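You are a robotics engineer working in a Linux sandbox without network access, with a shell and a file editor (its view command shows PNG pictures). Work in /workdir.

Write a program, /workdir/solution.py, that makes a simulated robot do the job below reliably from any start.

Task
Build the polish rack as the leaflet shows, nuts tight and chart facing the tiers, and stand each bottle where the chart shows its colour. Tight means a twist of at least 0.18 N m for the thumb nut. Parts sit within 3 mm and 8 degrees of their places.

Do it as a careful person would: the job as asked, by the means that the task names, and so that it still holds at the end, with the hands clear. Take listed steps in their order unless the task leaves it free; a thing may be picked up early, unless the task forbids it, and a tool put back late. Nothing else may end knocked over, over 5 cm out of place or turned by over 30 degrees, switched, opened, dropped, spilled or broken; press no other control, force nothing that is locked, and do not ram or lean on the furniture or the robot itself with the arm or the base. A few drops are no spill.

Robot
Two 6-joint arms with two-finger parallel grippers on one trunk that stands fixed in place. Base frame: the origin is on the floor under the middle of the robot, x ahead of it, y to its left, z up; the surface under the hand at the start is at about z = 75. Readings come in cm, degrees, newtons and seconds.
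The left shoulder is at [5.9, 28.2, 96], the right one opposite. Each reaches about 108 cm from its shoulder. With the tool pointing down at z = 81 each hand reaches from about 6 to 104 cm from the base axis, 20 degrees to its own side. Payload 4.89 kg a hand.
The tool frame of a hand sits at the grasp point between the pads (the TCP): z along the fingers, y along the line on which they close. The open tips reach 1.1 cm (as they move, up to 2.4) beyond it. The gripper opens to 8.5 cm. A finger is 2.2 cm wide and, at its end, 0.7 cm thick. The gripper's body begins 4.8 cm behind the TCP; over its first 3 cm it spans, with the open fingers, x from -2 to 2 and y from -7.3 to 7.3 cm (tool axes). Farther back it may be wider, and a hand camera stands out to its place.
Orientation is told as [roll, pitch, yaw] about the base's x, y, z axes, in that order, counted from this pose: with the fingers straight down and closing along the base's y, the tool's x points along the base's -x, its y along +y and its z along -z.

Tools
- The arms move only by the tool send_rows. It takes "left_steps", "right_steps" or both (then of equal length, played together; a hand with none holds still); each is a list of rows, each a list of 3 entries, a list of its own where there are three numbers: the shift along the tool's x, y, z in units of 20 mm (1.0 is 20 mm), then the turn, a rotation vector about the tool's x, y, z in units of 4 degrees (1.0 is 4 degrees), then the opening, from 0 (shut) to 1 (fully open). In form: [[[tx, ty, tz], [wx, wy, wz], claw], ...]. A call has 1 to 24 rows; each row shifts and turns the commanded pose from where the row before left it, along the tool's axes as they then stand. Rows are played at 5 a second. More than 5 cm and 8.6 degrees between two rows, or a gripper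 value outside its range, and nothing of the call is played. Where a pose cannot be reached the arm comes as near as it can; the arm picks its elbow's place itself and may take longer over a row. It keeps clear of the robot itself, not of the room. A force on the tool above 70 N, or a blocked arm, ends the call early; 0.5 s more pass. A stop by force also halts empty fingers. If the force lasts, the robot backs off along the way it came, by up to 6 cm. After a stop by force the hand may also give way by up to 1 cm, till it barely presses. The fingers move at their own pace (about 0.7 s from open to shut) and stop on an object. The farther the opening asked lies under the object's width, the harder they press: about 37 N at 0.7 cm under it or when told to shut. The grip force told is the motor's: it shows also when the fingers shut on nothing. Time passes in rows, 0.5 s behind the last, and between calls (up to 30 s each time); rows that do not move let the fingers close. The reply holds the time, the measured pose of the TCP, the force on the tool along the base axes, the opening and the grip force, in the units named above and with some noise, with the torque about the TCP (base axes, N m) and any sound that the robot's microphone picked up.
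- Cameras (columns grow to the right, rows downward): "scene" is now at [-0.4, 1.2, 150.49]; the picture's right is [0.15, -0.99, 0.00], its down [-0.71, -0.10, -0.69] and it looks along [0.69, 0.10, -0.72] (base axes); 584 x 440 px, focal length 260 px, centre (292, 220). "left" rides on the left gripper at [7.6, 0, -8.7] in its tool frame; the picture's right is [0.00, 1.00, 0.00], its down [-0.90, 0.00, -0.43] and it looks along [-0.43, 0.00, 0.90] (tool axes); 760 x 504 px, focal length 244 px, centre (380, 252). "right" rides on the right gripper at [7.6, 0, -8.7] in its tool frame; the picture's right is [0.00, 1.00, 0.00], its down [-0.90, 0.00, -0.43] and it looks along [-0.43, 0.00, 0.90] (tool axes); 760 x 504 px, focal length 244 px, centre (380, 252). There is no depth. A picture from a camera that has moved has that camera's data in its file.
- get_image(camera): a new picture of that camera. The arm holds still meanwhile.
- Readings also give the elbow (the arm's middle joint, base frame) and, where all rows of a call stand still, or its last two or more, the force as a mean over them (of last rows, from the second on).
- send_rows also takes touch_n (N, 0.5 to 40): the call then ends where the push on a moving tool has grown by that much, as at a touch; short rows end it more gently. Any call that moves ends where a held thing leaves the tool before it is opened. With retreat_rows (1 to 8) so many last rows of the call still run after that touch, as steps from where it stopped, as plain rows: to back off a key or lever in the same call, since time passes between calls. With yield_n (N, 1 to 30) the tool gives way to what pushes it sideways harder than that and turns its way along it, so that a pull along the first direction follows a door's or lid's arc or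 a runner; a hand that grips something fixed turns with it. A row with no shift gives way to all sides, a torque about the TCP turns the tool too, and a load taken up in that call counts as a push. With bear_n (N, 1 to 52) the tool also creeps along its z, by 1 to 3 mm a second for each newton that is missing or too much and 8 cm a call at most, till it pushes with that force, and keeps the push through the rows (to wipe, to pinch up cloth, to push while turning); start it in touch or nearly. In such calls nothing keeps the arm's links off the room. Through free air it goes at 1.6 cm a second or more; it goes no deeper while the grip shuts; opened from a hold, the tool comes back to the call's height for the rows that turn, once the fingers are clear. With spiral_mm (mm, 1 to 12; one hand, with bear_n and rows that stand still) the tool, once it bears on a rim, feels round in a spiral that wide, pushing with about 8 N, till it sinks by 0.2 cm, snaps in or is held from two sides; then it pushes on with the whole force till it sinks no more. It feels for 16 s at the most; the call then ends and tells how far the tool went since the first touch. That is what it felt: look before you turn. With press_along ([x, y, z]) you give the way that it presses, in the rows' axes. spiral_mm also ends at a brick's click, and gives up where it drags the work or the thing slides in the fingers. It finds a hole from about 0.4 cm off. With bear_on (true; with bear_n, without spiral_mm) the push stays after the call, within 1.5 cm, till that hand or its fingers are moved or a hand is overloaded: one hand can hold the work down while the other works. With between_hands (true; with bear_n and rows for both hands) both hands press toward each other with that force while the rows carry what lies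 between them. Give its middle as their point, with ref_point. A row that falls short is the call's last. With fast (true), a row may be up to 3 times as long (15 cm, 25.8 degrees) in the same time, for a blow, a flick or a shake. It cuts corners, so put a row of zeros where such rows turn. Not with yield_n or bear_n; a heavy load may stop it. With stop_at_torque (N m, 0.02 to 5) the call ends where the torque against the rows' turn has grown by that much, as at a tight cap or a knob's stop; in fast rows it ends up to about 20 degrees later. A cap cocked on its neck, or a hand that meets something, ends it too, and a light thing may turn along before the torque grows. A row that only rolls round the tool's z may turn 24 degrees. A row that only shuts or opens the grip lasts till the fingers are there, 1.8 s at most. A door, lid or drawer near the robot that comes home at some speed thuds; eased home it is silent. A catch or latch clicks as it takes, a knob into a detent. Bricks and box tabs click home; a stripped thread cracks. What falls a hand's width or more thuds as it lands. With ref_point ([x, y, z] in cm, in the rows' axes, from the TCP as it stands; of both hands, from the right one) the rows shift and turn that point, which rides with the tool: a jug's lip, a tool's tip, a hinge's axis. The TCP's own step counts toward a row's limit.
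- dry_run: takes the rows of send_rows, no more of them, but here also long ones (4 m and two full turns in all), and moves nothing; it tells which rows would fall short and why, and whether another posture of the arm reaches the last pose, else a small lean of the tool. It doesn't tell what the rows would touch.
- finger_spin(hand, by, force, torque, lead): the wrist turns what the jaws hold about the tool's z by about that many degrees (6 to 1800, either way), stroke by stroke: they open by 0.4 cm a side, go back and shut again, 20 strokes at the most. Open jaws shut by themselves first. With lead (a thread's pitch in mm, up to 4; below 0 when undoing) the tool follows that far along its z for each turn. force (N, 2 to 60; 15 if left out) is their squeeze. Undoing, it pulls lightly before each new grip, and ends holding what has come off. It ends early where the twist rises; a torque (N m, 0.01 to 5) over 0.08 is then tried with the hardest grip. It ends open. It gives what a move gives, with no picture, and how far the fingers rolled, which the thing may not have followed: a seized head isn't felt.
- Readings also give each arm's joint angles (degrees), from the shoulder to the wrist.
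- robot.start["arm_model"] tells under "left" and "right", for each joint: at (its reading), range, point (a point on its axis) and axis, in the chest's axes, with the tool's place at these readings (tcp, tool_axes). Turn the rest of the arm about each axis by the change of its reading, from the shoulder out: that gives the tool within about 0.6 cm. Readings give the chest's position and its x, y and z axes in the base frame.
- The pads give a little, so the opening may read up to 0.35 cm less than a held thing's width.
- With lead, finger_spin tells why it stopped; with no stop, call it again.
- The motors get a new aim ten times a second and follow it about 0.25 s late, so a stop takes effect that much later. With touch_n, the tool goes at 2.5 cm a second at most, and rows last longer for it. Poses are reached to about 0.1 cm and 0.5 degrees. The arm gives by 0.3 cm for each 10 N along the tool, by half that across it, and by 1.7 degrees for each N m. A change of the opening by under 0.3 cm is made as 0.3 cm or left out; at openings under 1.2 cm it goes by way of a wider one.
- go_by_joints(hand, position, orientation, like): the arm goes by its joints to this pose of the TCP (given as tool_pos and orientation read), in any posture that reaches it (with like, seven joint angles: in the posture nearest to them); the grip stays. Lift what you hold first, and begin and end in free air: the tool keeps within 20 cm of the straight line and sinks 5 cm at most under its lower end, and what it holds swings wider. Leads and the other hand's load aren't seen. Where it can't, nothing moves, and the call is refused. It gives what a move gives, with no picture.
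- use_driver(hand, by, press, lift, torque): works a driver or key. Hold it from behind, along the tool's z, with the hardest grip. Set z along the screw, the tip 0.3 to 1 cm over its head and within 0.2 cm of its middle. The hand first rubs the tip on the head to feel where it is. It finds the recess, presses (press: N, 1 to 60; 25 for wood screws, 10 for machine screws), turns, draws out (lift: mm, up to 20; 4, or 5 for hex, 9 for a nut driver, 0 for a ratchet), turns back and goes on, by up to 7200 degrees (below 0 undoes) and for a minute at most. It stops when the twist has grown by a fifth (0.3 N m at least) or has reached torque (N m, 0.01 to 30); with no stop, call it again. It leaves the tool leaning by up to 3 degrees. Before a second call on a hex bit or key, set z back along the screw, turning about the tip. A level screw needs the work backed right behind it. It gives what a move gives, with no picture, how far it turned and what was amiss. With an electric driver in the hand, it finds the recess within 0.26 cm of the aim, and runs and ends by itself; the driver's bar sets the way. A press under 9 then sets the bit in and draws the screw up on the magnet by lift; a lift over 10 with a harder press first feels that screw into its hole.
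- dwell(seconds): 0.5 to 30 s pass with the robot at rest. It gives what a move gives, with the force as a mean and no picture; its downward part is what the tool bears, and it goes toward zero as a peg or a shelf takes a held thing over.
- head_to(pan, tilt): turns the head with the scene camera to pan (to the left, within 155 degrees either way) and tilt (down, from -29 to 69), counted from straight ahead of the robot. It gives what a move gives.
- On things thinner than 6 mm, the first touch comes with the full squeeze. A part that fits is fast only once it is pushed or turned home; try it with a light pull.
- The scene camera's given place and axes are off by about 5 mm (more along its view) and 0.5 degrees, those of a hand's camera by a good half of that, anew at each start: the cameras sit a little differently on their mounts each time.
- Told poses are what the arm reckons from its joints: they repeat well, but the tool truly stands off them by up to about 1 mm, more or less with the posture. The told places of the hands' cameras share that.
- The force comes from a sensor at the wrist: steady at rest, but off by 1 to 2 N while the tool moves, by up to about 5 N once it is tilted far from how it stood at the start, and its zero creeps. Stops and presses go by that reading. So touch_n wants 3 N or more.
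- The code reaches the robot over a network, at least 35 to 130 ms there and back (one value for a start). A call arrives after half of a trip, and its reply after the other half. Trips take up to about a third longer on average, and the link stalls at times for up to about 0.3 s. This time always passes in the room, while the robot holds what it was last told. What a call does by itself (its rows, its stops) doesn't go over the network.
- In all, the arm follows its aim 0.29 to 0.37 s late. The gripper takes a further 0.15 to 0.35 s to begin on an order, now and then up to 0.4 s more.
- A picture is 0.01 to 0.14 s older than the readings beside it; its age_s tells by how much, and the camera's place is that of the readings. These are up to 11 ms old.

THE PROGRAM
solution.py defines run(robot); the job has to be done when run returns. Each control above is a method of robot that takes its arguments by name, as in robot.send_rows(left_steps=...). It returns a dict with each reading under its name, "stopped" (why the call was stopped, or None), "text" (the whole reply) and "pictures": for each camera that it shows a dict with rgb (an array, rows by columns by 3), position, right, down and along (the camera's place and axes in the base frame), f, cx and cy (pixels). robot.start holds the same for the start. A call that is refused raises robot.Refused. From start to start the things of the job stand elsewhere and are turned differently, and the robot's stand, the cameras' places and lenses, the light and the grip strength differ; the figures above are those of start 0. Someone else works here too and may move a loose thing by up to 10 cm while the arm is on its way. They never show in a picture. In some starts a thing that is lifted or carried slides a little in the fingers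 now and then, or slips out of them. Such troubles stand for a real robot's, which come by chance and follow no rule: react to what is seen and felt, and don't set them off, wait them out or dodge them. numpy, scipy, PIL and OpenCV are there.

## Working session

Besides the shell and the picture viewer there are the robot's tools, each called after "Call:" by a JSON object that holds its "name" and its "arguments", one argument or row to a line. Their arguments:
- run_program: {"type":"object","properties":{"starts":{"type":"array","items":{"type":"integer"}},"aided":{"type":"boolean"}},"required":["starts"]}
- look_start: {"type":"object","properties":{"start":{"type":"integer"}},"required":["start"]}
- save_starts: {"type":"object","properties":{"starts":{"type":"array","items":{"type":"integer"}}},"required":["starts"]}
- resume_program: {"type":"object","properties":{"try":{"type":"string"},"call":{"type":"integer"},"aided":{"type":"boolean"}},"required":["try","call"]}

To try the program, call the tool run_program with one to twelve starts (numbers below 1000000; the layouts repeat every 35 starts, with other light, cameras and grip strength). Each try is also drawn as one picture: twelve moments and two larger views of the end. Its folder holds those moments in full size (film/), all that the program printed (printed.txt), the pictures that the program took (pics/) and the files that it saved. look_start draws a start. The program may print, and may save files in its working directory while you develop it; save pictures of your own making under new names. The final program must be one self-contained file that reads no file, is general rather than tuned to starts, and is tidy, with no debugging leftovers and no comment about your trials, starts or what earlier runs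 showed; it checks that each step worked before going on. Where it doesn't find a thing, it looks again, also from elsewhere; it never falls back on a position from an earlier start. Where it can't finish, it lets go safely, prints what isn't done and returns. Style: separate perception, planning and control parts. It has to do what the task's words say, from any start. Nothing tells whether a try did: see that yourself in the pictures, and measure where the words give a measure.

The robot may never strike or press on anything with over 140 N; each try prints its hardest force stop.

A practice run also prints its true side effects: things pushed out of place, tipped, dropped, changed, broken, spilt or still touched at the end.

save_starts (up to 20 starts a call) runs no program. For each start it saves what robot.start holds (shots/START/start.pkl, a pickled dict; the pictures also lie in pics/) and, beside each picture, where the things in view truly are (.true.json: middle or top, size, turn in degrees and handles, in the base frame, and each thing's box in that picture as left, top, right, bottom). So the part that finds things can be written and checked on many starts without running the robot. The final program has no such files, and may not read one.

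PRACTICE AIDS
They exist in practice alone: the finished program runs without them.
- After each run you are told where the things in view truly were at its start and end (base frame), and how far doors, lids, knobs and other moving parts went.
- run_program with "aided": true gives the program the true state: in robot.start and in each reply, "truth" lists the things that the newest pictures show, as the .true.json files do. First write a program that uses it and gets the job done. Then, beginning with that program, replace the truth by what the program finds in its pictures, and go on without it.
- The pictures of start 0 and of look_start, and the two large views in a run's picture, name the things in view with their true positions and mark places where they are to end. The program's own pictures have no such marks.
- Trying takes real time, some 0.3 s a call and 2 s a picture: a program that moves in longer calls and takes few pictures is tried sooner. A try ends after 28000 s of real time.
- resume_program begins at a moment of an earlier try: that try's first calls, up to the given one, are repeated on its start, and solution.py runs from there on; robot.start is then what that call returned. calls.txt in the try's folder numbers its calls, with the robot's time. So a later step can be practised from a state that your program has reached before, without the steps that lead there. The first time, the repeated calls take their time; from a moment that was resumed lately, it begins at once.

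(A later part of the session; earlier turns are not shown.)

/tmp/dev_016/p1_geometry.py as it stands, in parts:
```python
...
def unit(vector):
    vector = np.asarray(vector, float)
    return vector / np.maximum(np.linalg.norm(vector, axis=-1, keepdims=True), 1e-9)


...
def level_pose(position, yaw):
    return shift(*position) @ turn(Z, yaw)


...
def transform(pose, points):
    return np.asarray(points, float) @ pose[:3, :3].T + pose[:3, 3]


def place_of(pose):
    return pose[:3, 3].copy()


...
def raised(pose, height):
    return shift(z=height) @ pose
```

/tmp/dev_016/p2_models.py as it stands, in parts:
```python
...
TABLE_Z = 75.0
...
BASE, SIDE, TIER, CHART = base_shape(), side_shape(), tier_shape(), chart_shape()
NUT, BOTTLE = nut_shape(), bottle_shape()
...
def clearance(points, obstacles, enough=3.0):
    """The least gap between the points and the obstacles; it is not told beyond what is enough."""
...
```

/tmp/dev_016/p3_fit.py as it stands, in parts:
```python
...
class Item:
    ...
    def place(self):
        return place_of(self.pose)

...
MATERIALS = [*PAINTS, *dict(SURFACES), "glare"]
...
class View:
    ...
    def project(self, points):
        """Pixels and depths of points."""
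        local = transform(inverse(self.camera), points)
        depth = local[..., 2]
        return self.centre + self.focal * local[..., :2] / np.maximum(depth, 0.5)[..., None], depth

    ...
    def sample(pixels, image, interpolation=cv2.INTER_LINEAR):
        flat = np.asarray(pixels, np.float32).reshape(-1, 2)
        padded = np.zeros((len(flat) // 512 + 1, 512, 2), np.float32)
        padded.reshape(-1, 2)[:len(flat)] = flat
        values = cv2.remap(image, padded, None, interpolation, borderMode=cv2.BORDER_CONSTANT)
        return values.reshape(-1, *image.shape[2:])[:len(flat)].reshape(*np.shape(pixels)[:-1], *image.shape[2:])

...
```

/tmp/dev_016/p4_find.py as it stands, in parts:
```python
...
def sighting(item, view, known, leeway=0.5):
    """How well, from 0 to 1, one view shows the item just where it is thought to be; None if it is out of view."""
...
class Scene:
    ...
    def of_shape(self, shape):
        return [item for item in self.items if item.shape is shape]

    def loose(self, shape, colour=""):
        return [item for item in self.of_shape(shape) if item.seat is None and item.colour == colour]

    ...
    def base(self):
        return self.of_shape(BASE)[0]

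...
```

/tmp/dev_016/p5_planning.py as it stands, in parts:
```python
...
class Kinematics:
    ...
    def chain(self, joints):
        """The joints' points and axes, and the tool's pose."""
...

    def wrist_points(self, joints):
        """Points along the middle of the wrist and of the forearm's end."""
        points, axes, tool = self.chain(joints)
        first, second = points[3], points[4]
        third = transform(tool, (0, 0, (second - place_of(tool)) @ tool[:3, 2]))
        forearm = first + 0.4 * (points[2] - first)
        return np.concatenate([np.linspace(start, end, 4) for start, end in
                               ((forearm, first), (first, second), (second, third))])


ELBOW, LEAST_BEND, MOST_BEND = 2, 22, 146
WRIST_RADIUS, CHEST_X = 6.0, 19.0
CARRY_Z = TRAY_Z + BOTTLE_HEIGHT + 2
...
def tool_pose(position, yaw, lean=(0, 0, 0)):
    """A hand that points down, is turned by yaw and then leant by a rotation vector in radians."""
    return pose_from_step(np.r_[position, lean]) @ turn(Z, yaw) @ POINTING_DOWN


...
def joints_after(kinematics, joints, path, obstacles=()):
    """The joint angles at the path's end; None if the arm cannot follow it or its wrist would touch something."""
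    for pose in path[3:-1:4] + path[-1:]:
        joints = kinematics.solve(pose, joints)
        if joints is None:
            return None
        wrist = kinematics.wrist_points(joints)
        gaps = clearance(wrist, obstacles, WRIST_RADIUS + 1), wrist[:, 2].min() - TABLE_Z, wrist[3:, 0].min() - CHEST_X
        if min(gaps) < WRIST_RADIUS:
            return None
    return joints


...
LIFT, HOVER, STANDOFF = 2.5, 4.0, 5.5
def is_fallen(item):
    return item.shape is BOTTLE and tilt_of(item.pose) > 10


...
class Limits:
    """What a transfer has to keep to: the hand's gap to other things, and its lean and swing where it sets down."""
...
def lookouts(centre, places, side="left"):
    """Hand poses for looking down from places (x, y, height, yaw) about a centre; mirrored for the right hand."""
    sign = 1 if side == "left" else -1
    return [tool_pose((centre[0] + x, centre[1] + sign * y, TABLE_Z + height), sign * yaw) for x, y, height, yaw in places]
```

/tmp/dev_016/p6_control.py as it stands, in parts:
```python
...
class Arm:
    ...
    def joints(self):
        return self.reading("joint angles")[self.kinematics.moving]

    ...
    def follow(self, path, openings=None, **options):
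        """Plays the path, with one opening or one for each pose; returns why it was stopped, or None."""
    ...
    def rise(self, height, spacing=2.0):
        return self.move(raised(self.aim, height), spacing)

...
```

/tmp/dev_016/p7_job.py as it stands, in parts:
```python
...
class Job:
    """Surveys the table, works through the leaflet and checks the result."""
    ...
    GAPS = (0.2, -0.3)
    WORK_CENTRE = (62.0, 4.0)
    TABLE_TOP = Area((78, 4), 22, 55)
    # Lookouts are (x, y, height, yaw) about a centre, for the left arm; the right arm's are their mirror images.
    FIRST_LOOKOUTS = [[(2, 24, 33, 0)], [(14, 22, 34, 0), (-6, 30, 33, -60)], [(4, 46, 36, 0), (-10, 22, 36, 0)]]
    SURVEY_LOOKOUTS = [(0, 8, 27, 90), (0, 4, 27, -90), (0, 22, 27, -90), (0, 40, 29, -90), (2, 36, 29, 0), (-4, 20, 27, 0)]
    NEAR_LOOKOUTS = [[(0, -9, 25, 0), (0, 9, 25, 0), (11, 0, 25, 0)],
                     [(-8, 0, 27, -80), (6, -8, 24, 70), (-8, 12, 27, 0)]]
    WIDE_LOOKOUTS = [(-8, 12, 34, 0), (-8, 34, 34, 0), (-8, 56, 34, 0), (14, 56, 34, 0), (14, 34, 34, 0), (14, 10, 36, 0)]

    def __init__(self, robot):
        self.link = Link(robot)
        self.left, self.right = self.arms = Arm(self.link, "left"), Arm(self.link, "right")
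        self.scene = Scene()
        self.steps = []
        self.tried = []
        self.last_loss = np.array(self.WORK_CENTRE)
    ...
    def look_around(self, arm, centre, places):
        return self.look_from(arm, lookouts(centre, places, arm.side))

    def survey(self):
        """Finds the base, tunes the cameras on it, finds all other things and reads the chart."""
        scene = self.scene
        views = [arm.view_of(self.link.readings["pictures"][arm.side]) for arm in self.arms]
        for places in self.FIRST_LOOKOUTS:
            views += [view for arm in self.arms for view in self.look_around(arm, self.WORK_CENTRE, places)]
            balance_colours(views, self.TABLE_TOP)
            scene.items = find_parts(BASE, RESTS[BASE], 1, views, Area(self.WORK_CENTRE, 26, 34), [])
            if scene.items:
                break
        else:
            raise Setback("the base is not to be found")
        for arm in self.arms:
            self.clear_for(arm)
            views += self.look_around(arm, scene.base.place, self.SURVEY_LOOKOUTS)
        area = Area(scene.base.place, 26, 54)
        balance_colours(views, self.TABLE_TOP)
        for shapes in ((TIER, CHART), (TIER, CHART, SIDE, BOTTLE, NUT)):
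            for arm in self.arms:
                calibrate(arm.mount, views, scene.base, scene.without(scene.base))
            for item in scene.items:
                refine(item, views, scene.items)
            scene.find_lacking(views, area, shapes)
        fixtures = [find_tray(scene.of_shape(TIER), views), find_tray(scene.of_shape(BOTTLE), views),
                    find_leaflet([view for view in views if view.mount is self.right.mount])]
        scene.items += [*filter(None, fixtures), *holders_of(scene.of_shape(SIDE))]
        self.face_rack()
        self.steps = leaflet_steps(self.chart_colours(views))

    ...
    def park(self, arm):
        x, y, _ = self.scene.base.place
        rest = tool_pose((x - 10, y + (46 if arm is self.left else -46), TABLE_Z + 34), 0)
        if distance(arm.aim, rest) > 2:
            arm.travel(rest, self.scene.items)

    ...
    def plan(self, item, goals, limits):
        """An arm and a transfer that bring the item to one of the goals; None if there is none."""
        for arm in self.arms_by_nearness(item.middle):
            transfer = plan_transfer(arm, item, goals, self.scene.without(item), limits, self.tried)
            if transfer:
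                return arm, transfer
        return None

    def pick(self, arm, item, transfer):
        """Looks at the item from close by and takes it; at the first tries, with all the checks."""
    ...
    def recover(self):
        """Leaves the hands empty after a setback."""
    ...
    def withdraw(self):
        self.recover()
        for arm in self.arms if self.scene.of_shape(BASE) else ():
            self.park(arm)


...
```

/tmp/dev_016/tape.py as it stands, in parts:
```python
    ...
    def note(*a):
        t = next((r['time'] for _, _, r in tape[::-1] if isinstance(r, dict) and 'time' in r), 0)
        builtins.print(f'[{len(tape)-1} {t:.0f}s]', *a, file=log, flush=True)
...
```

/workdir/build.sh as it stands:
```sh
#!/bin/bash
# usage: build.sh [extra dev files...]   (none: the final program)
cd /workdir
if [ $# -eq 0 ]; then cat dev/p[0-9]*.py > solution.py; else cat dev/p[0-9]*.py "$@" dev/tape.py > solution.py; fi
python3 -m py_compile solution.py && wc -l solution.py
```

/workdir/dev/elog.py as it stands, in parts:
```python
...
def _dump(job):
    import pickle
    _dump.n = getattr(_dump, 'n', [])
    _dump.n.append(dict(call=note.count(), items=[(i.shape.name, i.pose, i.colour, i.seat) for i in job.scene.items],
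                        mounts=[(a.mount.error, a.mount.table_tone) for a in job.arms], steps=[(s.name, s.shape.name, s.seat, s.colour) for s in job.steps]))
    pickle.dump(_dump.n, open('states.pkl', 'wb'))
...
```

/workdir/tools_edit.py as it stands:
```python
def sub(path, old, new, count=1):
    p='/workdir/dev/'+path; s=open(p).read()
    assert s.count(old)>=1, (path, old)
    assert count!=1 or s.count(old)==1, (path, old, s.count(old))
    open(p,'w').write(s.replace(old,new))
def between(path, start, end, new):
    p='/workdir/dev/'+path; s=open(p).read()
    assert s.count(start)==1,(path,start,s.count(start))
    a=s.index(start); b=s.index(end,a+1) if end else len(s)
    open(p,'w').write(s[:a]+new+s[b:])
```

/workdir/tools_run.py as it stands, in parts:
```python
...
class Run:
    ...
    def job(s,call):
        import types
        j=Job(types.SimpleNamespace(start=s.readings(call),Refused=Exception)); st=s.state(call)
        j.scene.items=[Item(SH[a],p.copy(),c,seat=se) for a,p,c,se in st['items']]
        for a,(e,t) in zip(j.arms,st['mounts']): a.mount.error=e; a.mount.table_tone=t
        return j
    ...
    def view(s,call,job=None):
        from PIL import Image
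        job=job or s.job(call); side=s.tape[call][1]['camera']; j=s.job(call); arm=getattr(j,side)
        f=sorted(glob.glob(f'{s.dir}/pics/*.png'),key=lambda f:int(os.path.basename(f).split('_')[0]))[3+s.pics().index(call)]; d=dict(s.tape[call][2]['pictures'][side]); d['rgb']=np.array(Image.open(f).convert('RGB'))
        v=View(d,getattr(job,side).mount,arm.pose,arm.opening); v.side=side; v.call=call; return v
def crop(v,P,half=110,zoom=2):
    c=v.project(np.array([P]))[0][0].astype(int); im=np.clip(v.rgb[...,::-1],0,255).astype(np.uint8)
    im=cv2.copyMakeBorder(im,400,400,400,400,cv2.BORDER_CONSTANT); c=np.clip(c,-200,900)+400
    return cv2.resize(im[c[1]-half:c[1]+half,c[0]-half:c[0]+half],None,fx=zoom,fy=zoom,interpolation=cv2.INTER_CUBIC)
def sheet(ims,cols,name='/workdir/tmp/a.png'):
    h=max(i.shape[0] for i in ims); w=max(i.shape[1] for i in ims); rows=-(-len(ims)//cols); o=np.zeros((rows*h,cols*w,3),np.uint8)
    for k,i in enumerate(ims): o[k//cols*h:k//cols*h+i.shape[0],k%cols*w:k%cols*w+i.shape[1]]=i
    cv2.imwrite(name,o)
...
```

```bash
cd /workdir && grep -h 'sighting' runs/01[56]*/log.txt | awk '$NF<0.5' | sed 's/^\[[0-9]* [0-9]*s\] *sighting //' | sort | awk '{printf "%s; ", $0}'; python3 - <<'E'
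exec(open('/workdir/tools_run.py').read())
R=Run('016_start63')
ims=[]
for c in (248,250,258,260):
    if R.tape[c][0]!='get_image': c+=1 if R.tape[c+1][0]=='get_image' else -1
    j=R.job(250); v=R.view(c,j); n=min(j.scene.loose(NUT),key=lambda i:np.linalg.norm(i.place-(65.15,-25.3,75.9)))
    n.pose=level_pose((65.15,-25.32,75.9),0)
    core=transform(n.pose,n.shape.core)
    print(c,[MATERIALS[k] for k in v.sample(v.project(core)[0],v.materials,cv2.INTER_NEAREST)],sighting(n,v,j.scene.items), v.sample(v.project(core)[0],v.rgb).round().tolist()[:3])
    ims.append(crop(v,n.middle,45,3))
sheet(ims,4)
E
```

```text
blue bottle 0.22 ; blue bottle 0.32 ; blue bottle 0.40 ; blue bottle 0.42 ; blue bottle 0.44 ; green bottle 0.00 ; green bottle 0.02 ; green bottle 0.03 ; green bottle 0.03 ; green bottle 0.04 ; green bottle 0.05 ; green bottle 0.06 ; green bottle 0.07 ; green bottle 0.08 ; green bottle 0.08 ; green bottle 0.08 ; green bottle 0.08 ; green bottle 0.10 ; green bottle 0.11 ; green bottle 0.11 ; green bottle 0.13 ; green bottle 0.13 ; green bottle 0.13 ; green bottle 0.14 ; green bottle 0.15 ; green bottle 0.25 ; green bottle 0.25 ; green bottle 0.30 ; green bottle 0.37 ; green bottle 0.41 ; green bottle 0.42 ; nut 0.00 ; nut 0.12 ; nut 0.23 ; orange bottle 0.33 ; orange bottle 0.33 ; orange bottle 0.37 ; orange bottle 0.40 ; orange bottle 0.41 ; orange bottle 0.43 ; orange bottle 0.43 ; purple bottle 0.00 ; purple bottle 0.16 ; red bottle 0.30 ; red bottle 0.35 ; red bottle 0.40 ; red bottle 0.43 ; red bottle 0.48 ; teal bottle 0.14 ; teal bottle 0.24 ; teal bottle 0.26 ; teal bottle 0.28 ; tier 0.02 ; yellow bottle 0.11 ; yellow bottle 0.39 ; Traceback (most recent call last):
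  File "<stdin>", line 6, in <module>
ValueError: min() iterable argument is empty
```

View /workdir/tmp/a.png

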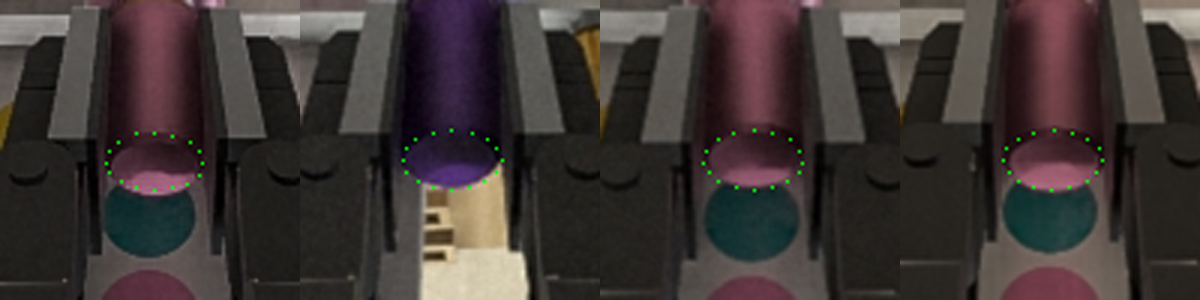

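```bash
cd /workdir && python3 - <<'E'
exec(open('/workdir/tools_run.py').read())
R=Run('016_start63')
ims=[]
for c in (248,250,258,260):
    if R.tape[c][0]!='get_image': c+=1 if R.tape[c+1][0]=='get_image' else -1
    j=R.job(246); v=R.view(c,j); n=min(j.scene.loose(NUT),key=lambda i:np.linalg.norm(i.place-(65.15,-25.3,75.9)))
    n.pose=level_pose((65.15,-25.32,75.9),0)
    core=transform(n.pose,n.shape.core)
    print(c,[MATERIALS[k] for k in v.sample(v.project(core)[0],v.materials,cv2.INTER_NEAREST)],sighting(n,v,j.scene.items), v.sample(v.project(core)[0],v.rgb).round().tolist()[:3])
    ims.append(crop(v,n.middle,45,3))
sheet(ims,4)
E
```

```text
248 ['yellow', 'yellow', 'yellow', 'yellow', 'yellow', 'yellow', 'yellow', 'yellow'] 0.8913043478260869 [[219.0, 180.0, 77.0], [235.0, 198.0, 87.0], [241.0, 207.0, 95.0]]
250 ['white', 'white', 'white', 'white', 'table', 'yellow', 'wood', 'table'] 0.23369565217391305 [[237.0, 238.0, 217.0], [235.0, 235.0, 228.0], [236.0, 237.0, 236.0]]
258 ['yellow', 'yellow', 'yellow', 'yellow', 'yellow', 'yellow', 'yellow', 'yellow'] 0.8913043478260869 [[224.0, 187.0, 80.0], [240.0, 205.0, 93.0], [244.0, 211.0, 100.0]]
260 ['glare', 'glare', 'glare', 'glare', 'glare', 'yellow', 'glare', 'glare'] 0.9456521739130435 [[255.0, 255.0, 244.0], [255.0, 255.0, 252.0], [254.0, 254.0, 254.0]]
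```

View /workdir/tmp/a.png

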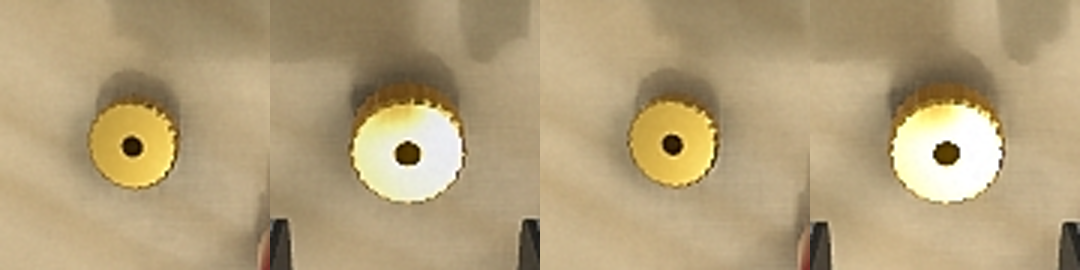

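```bash
cd /workdir && python3 - <<'E'
exec(open('/workdir/tools_run.py').read())
from PIL import Image
for name in ('016_start63','016_start71','016_start81','016_start102'):
    fs=sorted(glob.glob(f'/workdir/runs/{name}/pics/*.png'))[3::7]
    o=[]
    for f in fs:
        im=np.array(Image.open(f).convert('RGB')).astype(float); m=im[...,:2].min(-1)
        o.append((int(np.percentile(m,99.9)),int(cv2.blur(m,(5,5)).max()),int(np.percentile(m,80))))
    print(name,o)
j=Run('016_start63'); v=j.view(250); m=v.rgb[...,:2].min(-1); print(np.percentile(m,(80,99,99.9)),cv2.blur(m,(5,5)).max())
E
cat tools_edit.py
```

```text
016_start63 [(219, 219, 179), (225, 226, 185), (215, 218, 180), (221, 223, 189), (207, 208, 158), (219, 238, 200), (206, 220, 163), (240, 221, 195), (230, 234, 190), (255, 250, 199), (239, 231, 174), (255, 250, 198), (252, 240, 186), (255, 254, 186), (239, 237, 178), (242, 240, 186), (255, 252, 197)]
016_start71 [(225, 226, 184), (229, 231, 186), (212, 214, 165), (218, 229, 180), (247, 249, 196), (208, 210, 162), (245, 248, 195), (191, 206, 148), (245, 245, 175), (208, 208, 169), (233, 245, 169), (208, 209, 162), (207, 211, 160), (213, 214, 166), (251, 254, 165), (205, 207, 159), (183, 189, 149)]
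016_start81 [(197, 198, 155), (196, 197, 152), (194, 192, 158), (189, 188, 158), (177, 178, 132), (204, 205, 153), (222, 246, 165), (220, 222, 167), (223, 243, 156), (230, 223, 171), (217, 222, 140), (216, 247, 157), (226, 224, 170), (225, 226, 158), (235, 231, 179), (212, 207, 149), (209, 210, 160), (213, 212, 167), (222, 220, 166), (213, 217, 170)]
016_start102 [(232, 237, 157), (248, 249, 173), (202, 204, 155), (218, 221, 164), (224, 228, 165), (230, 232, 173), (240, 242, 168), (201, 202, 157), (187, 189, 134), (213, 215, 170), (219, 219, 167), (204, 202, 156), (196, 193, 153), (191, 188, 150), (181, 185, 136), (199, 200, 159), (186, 185, 148)]
[176. 220. 240.] 240.12

def sub(path, old, new, count=1):
    p='/workdir/dev/'+path; s=open(p).read()
    assert s.count(old)>=1, (path, old)
    assert count!=1 or s.count(old)==1, (path, old, s.count(old))
    open(p,'w').write(s.replace(old,new))
def between(path, start, end, new):
    p='/workdir/dev/'+path; s=open(p).read()
    assert s.count(start)==1,(path,start,s.count(start))
    a=s.index(start); b=s.index(end,a+1) if end else len(s)
    open(p,'w').write(s[:a]+new+s[b:])
```

```bash
cd /workdir && python3 - <<'E'
from tools_edit import *
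sub('p3_fit.py',"> 243)","> 228)")
between('p5_planning.py','    def wrist_points(self, joints):','ELBOW, LEAST_BEND','''    def link_points(self, joints):
        """Points along the middle of the forearm and of the wrist's three housings, which stand out beyond their joints."""
        points, _, tool = self.chain(joints)
        corners = points[3], points[4], transform(tool, (0, 0, (points[4] - place_of(tool)) @ tool[:3, 2])), points[5]
        housings = [np.linspace(start - HOUSING_OVERHANG * unit(end - start), end, 6)
                    for start, end in itertools.pairwise(corners)]
        return np.concatenate([np.linspace(points[2], points[3], 12), *housings]), np.array(corners)


''')
sub('p5_planning.py',"WRIST_RADIUS, CHEST_X = 6.0, 19.0","HOUSING_OVERHANG, LINK_GAP, LEAST_WRIST_X = 3.5, 6.3, 25.0")
sub('p5_planning.py','''        wrist = kinematics.wrist_points(joints)
        gaps = clearance(wrist, obstacles, WRIST_RADIUS + 1), wrist[:, 2].min() - TABLE_Z, wrist[3:, 0].min() - CHEST_X
        if min(gaps) < WRIST_RADIUS:
            return None
''','''        links, wrist = kinematics.link_points(joints)
        gap = min(clearance(links, obstacles, LINK_GAP), links[:, 2].min() - TABLE_Z)
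        if gap < LINK_GAP or wrist[:3, 0].min() < LEAST_WRIST_X:
            return None
''')
sub('p5_planning.py',"or its wrist would touch something","or its links would touch something")
sub('p5_planning.py','''"""Points along the middle of the forearm and of the wrist's three housings, which stand out beyond their joints."""''','''"""Points along the middle of the forearm and of the wrist's three housings, and the wrist's corners."""''')
sub('p7_job.py','''        x, y, _ = self.scene.base.place
        rest = tool_pose((x - 10, y + (46 if arm is self.left else -46), TABLE_Z + 34), 0)
''','''        rest, = lookouts(self.WORK_CENTRE, [self.PARKING], arm.side)
''')
sub('p7_job.py','''    WIDE_LOOKOUTS = [''','''    PARKING = (-16, 56, 38, 0)
    WIDE_LOOKOUTS = [''')
sub('p7_job.py',"for arm in self.arms if self.scene.of_shape(BASE) else ():","for arm in self.arms:")
E
./build.sh && tmp/fk.sh 1 3 11 22 29 32 2 18 26 31 21 17 9 12 13 20 25 28 34 10 14 0
```

```text
2395 solution.py

L1 | r:purple 76>0@57,21 l45 | r:blue 93>90@65,-32 l0 | r:blue 90>0@69,-17 l45 | r:yellow 55>0@64,-12 l45 |OK | 866s 30s
L11 | r:purple 90>90@61,-38 l0 | r:purple 90>0@58,-18 l60 | r:blue 91>90@61,-38 l15 | r:blue 90>0@58,-18 l60 | l:orange 88>0@61,-18 l60 |OK | 877s 29s
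L29 | r:teal 49>0@56,-12 l45 | r:yellow 48>0@57,-12 l45 | r:orange 92>90@58,-13 l0 | r:orange 90>0@57,-12 l60 |OK | 852s 29s
L2 | r:nut 0>0@59,-12 l0 | r:orange 91>0@62,-13 l60 |OK | 801s 25s
L26 | r:orange 92>90@63,-13 l0 | r:orange 90>0@63,-13 l45 |OK | 793s 21s
L21 | teal tilt 53 ASIDE right c=2.3 w=2.8 [y-147 l26 g-0.1, y4 l15 g2.0] 1.5s | teal tilt 53 right c=2.3 w=2.8 [y-147 l26 g-0.1, y-90 l15 g2.0] 1.2s | r:teal 53>90@67,-40 l15 | r:teal 90>0@54,-24 l60 |OK | 802s 32s
L9 | r:purple 92>0@62,-32 l60 |OK | 780s 21s
L13 | r:orange 90>0@59,-13 l45 |OK | 773s 18s
L25 | r:yellow 90>0@71,-20 l60 |OK | 789s 20s
L34 | r:nut 0>0@55,-28 l0 | r:teal 44>90@62,-11 l15 | r:teal 90>0@58,-8 l45 |OK | 829s 31s
L14 | r:yellow 46>0@64,-8 l45 |OK | 772s 19s
L3 | r:orange 78>0@49,16 l45 | tier tilt 0 left c=1.5 w=4.2 [y7 l0 g0.1, y1 l0 g2.0] 0.3s | r:purple 93>90@58,-38 l0 | r:purple 90>0@50,-17 l60 |OK | 841s 29s
L22 | r:nut 0>0@60,-21 l0 | r:purple 89>0@59,-21 l60 | r:orange 91>0@62,-11 l60 |OK | 842s 31s
L32 | l:black 93>0@65,-38 l60 | r:teal 60>0@68,-20 l60 |OK | 811s 27s
L18 | r:orange 90>0@62,-14 l25 |OK | 779s 19s
L31 | l:purple 91>0@61,-34 l60 | r:teal 44>0@61,-20 l45 |OK | 801s 23s
L17 | r:orange 80>0@57,-40 l25 |OK | 792s 19s
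L12 | r:purple 92>0@62,-26 l60 | r:orange 92>0@62,-8 l60 |OK | 805s 22s
L20 | r:purple 92>0@57,-21 l60 |OK | 770s 21s
L28 | r:yellow 0>0@65,-8 l0 | r:teal 53>90@64,-28 l0 | r:teal 90>0@58,-13 l60 |OK | 814s 32s
L10 | r:purple 46>0@60,-27 l45 |OK | 785s 19s
L0 |OK | 759s 17s
```

```bash
cd /workdir
cat > dev/e9.py <<'E'


def _drop(job, item, height):
    planned = job.plan(item, [item.pose], Limits(-0.3))
    if not planned:
        return note('no plan', item)
    arm, transfer = planned
    job.tried[:] = [None, None]
    job.pick(arm, item, transfer)
    arm.rise(height - LIFT)
    width = arm.opening
    arm.load = None
    arm.follow([arm.aim, arm.aim, raised(arm.aim, 2), raised(arm.aim, 5), raised(arm.aim, 9)], width + 0.32)
    item.pose = transfer.start
    note('DROPPED', item, height, item.place.round(1))
    job.look_around(arm, item.middle, job.NEAR_LOOKOUTS[0] + job.NEAR_LOOKOUTS[1][:2])
    _dump(job)
    job.scene.items.remove(item)


def _work(job):
    job.survey(); _dump(job)
    rng = np.random.default_rng(int(abs(job.scene.base.place[1]) * 1000))
    s = job.scene
    for item in [*s.loose(NUT), *s.loose(CHART), *s.loose(SIDE), *[b for b in s.of_shape(BOTTLE) if not is_fallen(b)][:2]]:
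        try: _drop(job, item, rng.uniform(2.6, 6.0))
        except Setback as e: note('setback', e); job.recover()
Job.work = _work
E
./build.sh dev/elog.py dev/e9.py
```

```text
2522 solution.py
```

Call:
{"name": "run_program", "arguments": {
  "starts": [6,7,8,15],
  "aided": true
}}

```text
start 6: the program ran to its end; ended at 282 s after 174 calls; force stops 0; side effects: none; picture: runs/017_start6/film.png
truly, at the start (base frame, cm): slotted rack base middle [64.8, 9.2, 75.8], turned -89.0 degrees; stepped side middle [64.8, 51.2, 84.4], turned -88.0 degrees; stepped side middle [64.9, 46.7, 84.4], turned -88.0 degrees; bottle tier middle [65.1, 40.8, 76.9], turned 1.0 degrees; bottle tier middle [61.9, 34.0, 76.9], turned 4.0 degrees; bottle tier middle [65.5, 26.2, 76.9], turned 3.0 degrees; gel polish bottle middle [61.5, -18.9, 79.5], turned -110.0 degrees; gel polish bottle middle [52.4, -5.2, 79.5], turned 97.0 degrees; gel polish bottle middle [70.9, -11.7, 79.5], turned 77.0 degrees; gel polish bottle middle [54.9, -18.9, 79.5], turned -74.0 degrees; gel polish bottle middle [70.1, -5.7, 79.5], turned -27.0 degrees; gel polish bottle middle [61.5, -12.7, 79.5], turned -98.0 degrees; gel polish bottle middle [51.8, -12.1, 79.5], turned 66.0 degrees; gel polish bottle middle [71.3, -19.9, 79.5], turned 130.0 degrees; gel polish bottle middle [61.5, -6.5, 79.5], turned -110.0 degrees; colour chart middle [61.5, -30.7, 81.1], turned 180.0 degrees
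truly, at the end (base frame, cm): slotted rack base middle [64.8, 9.2, 75.8], turned -89.0 degrees; stepped side middle [64.7, 51.2, 84.4], turned -88.0 degrees; stepped side middle [64.8, 46.7, 84.4], turned -88.0 degrees; bottle tier middle [65.1, 40.8, 76.9], turned 1.0 degrees; bottle tier middle [61.9, 34.0, 76.9], turned 4.0 degrees; bottle tier middle [65.5, 26.2, 76.9], turned 3.0 degrees; gel polish bottle middle [61.5, -18.9, 79.5], turned -107.0 degrees; gel polish bottle middle [52.3, -5.2, 79.5], turned 104.0 degrees; gel polish bottle middle [70.9, -11.7, 79.5], turned 77.0 degrees; gel polish bottle middle [54.9, -18.9, 79.5], turned -74.0 degrees; gel polish bottle middle [70.1, -5.7, 79.5], turned -27.0 degrees; gel polish bottle middle [61.5, -12.7, 79.5], turned -98.0 degrees; gel polish bottle middle [51.8, -12.1, 79.5], turned 66.0 degrees; gel polish bottle middle [71.3, -19.9, 79.5], turned 130.0 degrees; gel polish bottle middle [61.5, -6.5, 79.5], turned -110.0 degrees; colour chart middle [61.5, -30.8, 81.1], turned 180.0 degrees
Not done: right side, left side, bottom tier, middle tier, top tier, chart, left nut, right nut, black bottle, pink bottle, purple bottle, blue bottle, teal bottle, green bottle, yellow bottle, orange bottle, red bottle

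start 7: the program ran to its end; ended at 298 s after 175 calls; force stops 0; side effects: none; picture: runs/017_start7/film.png
truly, at the start (base frame, cm): slotted rack base middle [64.4, -0.2, 75.8], turned -13.0 degrees; stepped side middle [66.5, 41.7, 84.4], turned -90.0 degrees; stepped side middle [66.5, 37.2, 84.4], turned -90.0 degrees; bottle tier middle [64.1, 32.0, 76.9], turned 5.0 degrees; bottle tier middle [66.5, 24.0, 76.9], turned 0.0 degrees; bottle tier middle [66.5, 16.7, 76.9], turned 1.0 degrees; gel polish bottle middle [66.5, -28.9, 79.5], turned -110.0 degrees; gel polish bottle middle [74.5, -15.9, 79.5], turned -53.0 degrees; gel polish bottle middle [65.8, -23.3, 79.5], turned 129.0 degrees; gel polish bottle middle [59.9, -28.9, 79.5], turned -74.0 degrees; gel polish bottle middle [76.6, -35.0, 79.5], turned 17.0 degrees; gel polish bottle middle [60.0, -22.3, 79.5], turned 159.0 degrees; gel polish bottle middle [59.2, -16.9, 79.5], turned -72.0 degrees; gel polish bottle middle [74.6, -28.3, 79.5], turned -53.0 degrees; gel polish bottle middle [67.5, -17.2, 79.5], turned 51.0 degrees; colour chart middle [66.5, -40.7, 81.1], turned 180.0 degrees
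truly, at the end (base frame, cm): slotted rack base middle [64.4, -0.2, 75.8], turned -13.0 degrees; stepped side middle [66.6, 41.7, 84.4], turned -90.0 degrees; stepped side middle [66.5, 37.2, 84.4], turned -90.0 degrees; bottle tier middle [64.1, 32.0, 76.9], turned 5.0 degrees; bottle tier middle [66.5, 24.0, 76.9], turned 0.0 degrees; bottle tier middle [66.5, 16.7, 76.9], turned 1.0 degrees; gel polish bottle middle [66.5, -28.9, 79.5], turned -107.0 degrees; gel polish bottle middle [74.4, -15.9, 79.5], turned -59.0 degrees; gel polish bottle middle [65.8, -23.3, 79.5], turned 129.0 degrees; gel polish bottle middle [59.9, -28.9, 79.5], turned -74.0 degrees; gel polish bottle middle [76.6, -35.0, 79.5], turned 17.0 degrees; gel polish bottle middle [60.0, -22.3, 79.5], turned 159.0 degrees; gel polish bottle middle [59.2, -16.9, 79.5], turned -72.0 degrees; gel polish bottle middle [74.6, -28.3, 79.5], turned -53.0 degrees; gel polish bottle middle [67.5, -17.2, 79.5], turned 51.0 degrees; colour chart middle [66.5, -40.7, 81.1], turned 180.0 degrees
Not done: right side, left side, bottom tier, middle tier, top tier, chart, left nut, right nut, black bottle, pink bottle, purple bottle, blue bottle, teal bottle, green bottle, yellow bottle, orange bottle, red bottle

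start 8: the program ran to its end; ended at 239 s after 145 calls; force stops 0; side effects: none; picture: runs/017_start8/film.png
truly, at the start (base frame, cm): slotted rack base middle [73.6, -0.1, 75.8], turned -92.0 degrees; stepped side middle [74.1, 42.2, 84.4], turned -87.0 degrees; stepped side middle [74.4, 37.7, 84.4], turned -87.0 degrees; bottle tier middle [74.7, 31.8, 76.9], turned 2.0 degrees; bottle tier middle [75.0, 24.6, 76.9], turned 3.0 degrees; bottle tier middle [75.4, 17.3, 76.9], turned 4.0 degrees; gel polish bottle middle [71.5, -35.9, 79.5], turned 34.0 degrees; gel polish bottle middle [64.9, -16.5, 79.5], turned -98.0 degrees; gel polish bottle middle [78.1, -22.7, 79.5], turned -86.0 degrees; gel polish bottle middle [64.9, -28.9, 79.5], turned -74.0 degrees; gel polish bottle middle [81.2, -15.3, 79.5], turned -146.0 degrees; gel polish bottle middle [71.5, -22.7, 79.5], turned -98.0 degrees; gel polish bottle middle [66.7, -21.7, 79.5], turned 122.0 degrees; gel polish bottle middle [70.8, -29.0, 79.5], turned 61.0 degrees; gel polish bottle middle [71.5, -16.5, 79.5], turned -110.0 degrees; colour chart middle [71.5, -40.7, 81.1], turned 180.0 degrees
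truly, at the end (base frame, cm): slotted rack base middle [73.6, -0.1, 75.8], turned -92.0 degrees; stepped side middle [74.1, 42.3, 84.4], turned -87.0 degrees; stepped side middle [74.2, 37.7, 84.4], turned -86.0 degrees; bottle tier middle [74.7, 31.8, 76.9], turned 2.0 degrees; bottle tier middle [75.0, 24.6, 76.9], turned 3.0 degrees; bottle tier middle [75.4, 17.3, 76.9], turned 4.0 degrees; gel polish bottle middle [71.5, -35.9, 79.5], turned 34.0 degrees; gel polish bottle middle [64.9, -16.6, 79.5], turned -103.0 degrees; gel polish bottle middle [78.1, -22.7, 79.5], turned -86.0 degrees; gel polish bottle middle [64.9, -28.9, 79.5], turned -74.0 degrees; gel polish bottle middle [81.2, -15.3, 79.5], turned -146.0 degrees; gel polish bottle middle [71.5, -22.7, 79.5], turned -98.0 degrees; gel polish bottle middle [66.7, -21.7, 79.5], turned 122.0 degrees; gel polish bottle middle [70.8, -29.0, 79.5], turned 61.0 degrees; gel polish bottle middle [71.5, -16.5, 79.5], turned -110.0 degrees; colour chart middle [71.5, -40.8, 81.1], turned -180.0 degrees
Not done: right side, left side, bottom tier, middle tier, top tier, chart, left nut, right nut, black bottle, pink bottle, purple bottle, blue bottle, teal bottle, green bottle, yellow bottle, orange bottle, red bottle

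start 15: the program ran to its end; ended at 177 s after 71 calls; force stops 0; side effects: none; picture: runs/017_start15/film.png
truly, at the start (base frame, cm): slotted rack base middle [54.5, 15.0, 75.8], turned -90.0 degrees; stepped side middle [49.2, 57.7, 84.4], turned -90.0 degrees; stepped side middle [49.2, 53.2, 84.4], turned -90.0 degrees; bottle tier middle [49.3, 47.3, 76.9], turned -1.0 degrees; bottle tier middle [49.3, 40.0, 76.9], turned 0.0 degrees; bottle tier middle [49.4, 32.7, 76.9], turned 1.0 degrees; gel polish bottle middle [51.5, -13.9, 79.5], turned -110.0 degrees; gel polish bottle middle [43.6, -2.1, 79.5], turned 45.0 degrees; gel polish bottle middle [58.1, -7.7, 79.5], turned -86.0 degrees; gel polish bottle middle [43.2, -15.3, 79.5], turned -130.0 degrees; gel polish bottle middle [56.8, -2.6, 79.5], turned 12.0 degrees; gel polish bottle middle [51.5, -7.7, 79.5], turned -98.0 degrees; gel polish bottle middle [43.3, -8.7, 79.5], turned 175.0 degrees; gel polish bottle middle [58.1, -13.9, 79.5], turned -74.0 degrees; gel polish bottle middle [51.5, -1.5, 79.5], turned -110.0 degrees; colour chart middle [51.5, -25.7, 81.1], turned 180.0 degrees
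truly, at the end (base frame, cm): slotted rack base middle [54.5, 15.0, 75.8], turned -90.0 degrees; stepped side middle [49.2, 57.7, 84.4], turned -90.0 degrees; stepped side middle [49.2, 53.2, 84.4], turned -90.0 degrees; bottle tier middle [49.3, 47.3, 76.9], turned -1.0 degrees; bottle tier middle [49.3, 40.0, 76.9], turned 0.0 degrees; bottle tier middle [49.4, 32.7, 76.9], turned 1.0 degrees; gel polish bottle middle [51.5, -13.9, 79.5], turned -110.0 degrees; gel polish bottle middle [43.6, -2.1, 79.5], turned 45.0 degrees; gel polish bottle middle [58.1, -7.7, 79.5], turned -86.0 degrees; gel polish bottle middle [43.2, -15.3, 79.5], turned -130.0 degrees; gel polish bottle middle [56.8, -2.6, 79.5], turned 12.0 degrees; gel polish bottle middle [51.5, -7.7, 79.5], turned -98.0 degrees; gel polish bottle middle [43.3, -8.7, 79.5], turned 175.0 degrees; gel polish bottle middle [58.1, -13.9, 79.5], turned -74.0 degrees; gel polish bottle middle [51.5, -1.5, 79.5], turned -110.0 degrees; colour chart middle [51.5, -25.7, 81.1], turned 180.0 degrees
Stopped: the chart is not to be found.
Not done: the whole job
```

```bash
cd /workdir && cut -c1-220 runs/017_start15/log.txt | head -40; cat tmp/t6.py; cat dev/e8.py; ls runs/017_start15/pics | wc -l; grep -h -A3 'DROPPED nut' runs/017_start[678]/log.txt | grep DROPPED; grep -h -i 'setback\|no plan\|!!' runs/017_start[678]/log.txt
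```

```text
[32 50s]  find_lacking False lacking [('chart', 1), ('side', 2), ('bottle', 9), ('nut', 2)] cpu13
[32 50s]  find_lacking False lacking [('chart', 1)] cpu30
[32 50s] >search [62.  4.]
[38 85s]  sighting tier 0.00 
[38 85s]  sighting tier 0.00 
[38 85s]  sighting pink bottle 0.34 
[38 85s]  find_lacking False lacking [('tier', 2), ('chart', 1)] cpu4
[44 101s]  sighting pink bottle 0.34 
[44 101s]  sighting black bottle 0.21 
[44 101s]  sighting black bottle 0.41 
[44 101s]  find_lacking False lacking [('tier', 2), ('chart', 1)] cpu8
[70 151s]  sighting pink bottle 0.34 
[70 151s]  sighting black bottle 0.21 
[70 151s]  sighting black bottle 0.41 
[70 151s]  sighting black bottle 0.41 
[70 151s]  sighting black bottle 0.40 
[70 151s]  find_lacking False lacking [('chart', 1)] cpu18
[70 151s]  search False cpu37
[70 151s] !!survey the chart is not to be found
[70 151s] >recover .
exec(open('/workdir/devlib.py').read())
names={BASE:'slotted rack base',TIER:'bottle tier',SIDE:'stepped side',CHART:'colour chart'}
for n in [int(a) for a in sys.argv[1:]] or SURV:
    t0=time.time(); tt=[]
    def lap(): tt.append(round(time.time()-t0-sum(tt)))
    V,M=survey_views(n); T=truth_of(n); balance_colours(V,Job.TABLE_TOP)
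    S=Scene(); S.items=find_parts(BASE,RESTS[BASE],1,V,Area((62,5),22,25),[]); lap()
    A=Area(S.base.place,26,54)
    for m in M.values(): calibrate(m,V,S.base,[])
    refine(S.base,V,[]); lap()
    S.find_lacking(V,A,(TIER,CHART)); lap()
    for m in M.values(): calibrate(m,V,S.base,S.items[1:])
    for i in S.items: refine(i,V,S.items)
    lap()
    S.find_lacking(V,A); TB=true_bottles(n); lap(); K=S.items
    tr=[find_tray([i for i in K if i.shape in sh],V) for sh in ((TIER,),(BOTTLE,CHART,NUT))]; lap()
    print(n,tt,len(K),S.lacking_colours,[f'{i} {credit(i,V,K):.2f}' for i in K if credit(i,V,K)<0.6])
    o=[]
    for i in K:
        if i.shape is BOTTLE: t=TB[i.colour]
        elif i.shape is NUT:
            if abs(i.place[2]-75.9)>.01: o.append(f'nut z{i.place[2]:.2f}')
            continue
        else: t=min([t for t in T if t['name']==names[i.shape]],key=lambda t:np.linalg.norm(i.middle-t['centre']))
        e=np.linalg.norm(i.middle-t['centre']); dt=tilt_of(i.pose)-t['tilt']
        if e>0.2 or abs(dt)>2: o.append(f"{i} e={e:.2f} {tilt_of(i.pose):.0f}/{t['tilt']}")
    ch=[i for i in K if i.shape is CHART][0]
    print('   ',o,read_chart(ch,V,K)==[CN[:3],CN[3:6],CN[6:]],[t and (transform(inverse(ch.pose),t.place)[:2].round(1).tolist(),round(yaw_of(t.pose)-yaw_of(ch.pose))%180) for t in tr],flush=True)
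    lf=find_leaflet([v for v in V if v.side=='right'])
    pickle.dump([(i.shape.name,i.pose,i.colour) for i in [*K,*tr,lf] if i],open(f'/workdir/tmp/scene{n}.pkl','wb'))
def run(robot):
    link=Link(robot); L=Arm(link,'left'); R=Arm(link,'right')
    def at(arm,target,eye,yaw):
        g=looking_at(target,eye,yaw)
        p=plan_route(arm.kinematics,arm.joints,arm.aim,g,8.5,[])
        if p is None: note('no route',arm.side,eye,yaw); return
        r=arm.follow(p); arm.look()
        if r or distance(g,arm.pose)>0.3: note('off',r,sp(inverse(g)@arm.pose))
    at(L,(62,40,75),(52,50,116),0); at(R,(62,-30,75),(52,-40,116),0)
    at(L,(62,20,75),(58,24,116),0); at(R,(62,-10,75),(58,-14,116),0)
    t=truth(robot,'slotted rack base')[0]; c=np.array([*t['centre'][:2],75])
    at(R,c+(0,-30,0),c+(0,-14,35),-90); at(R,c+(0,-24,0),c+(0,-42,36),90)
    at(L,c+(0,30,0),c+(0,14,35),90); at(L,c+(0,2,0),c+(0,12,35),-90); at(L,c+(0,34,0),c+(0,56,37),-90)
    at(R,c+(0,2,0),c+(0,-10,35),90)
70
[41 92s] DROPPED nut 4.276734613277126 [ 67.3 -26.5  75.9]
[61 121s] DROPPED nut 3.497723048474747 [ 52.2 -25.8  75.9]
[42 94s] DROPPED nut 2.6280838375037465 [ 62.4 -34.8  75.9]
[62 124s] DROPPED nut 4.3545490708654695 [ 70.4 -34.8  75.9]
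[41 92s] DROPPED nut 5.740695184982167 [ 80.8 -34.4  75.9]
[55 110s] !!pick the nut is not where it was
[55 110s] setback the nut is not where it was
[124 208s] !!take the fingers met something on their way to the red bottle
[124 208s] setback the fingers met something on their way to the red bottle
```

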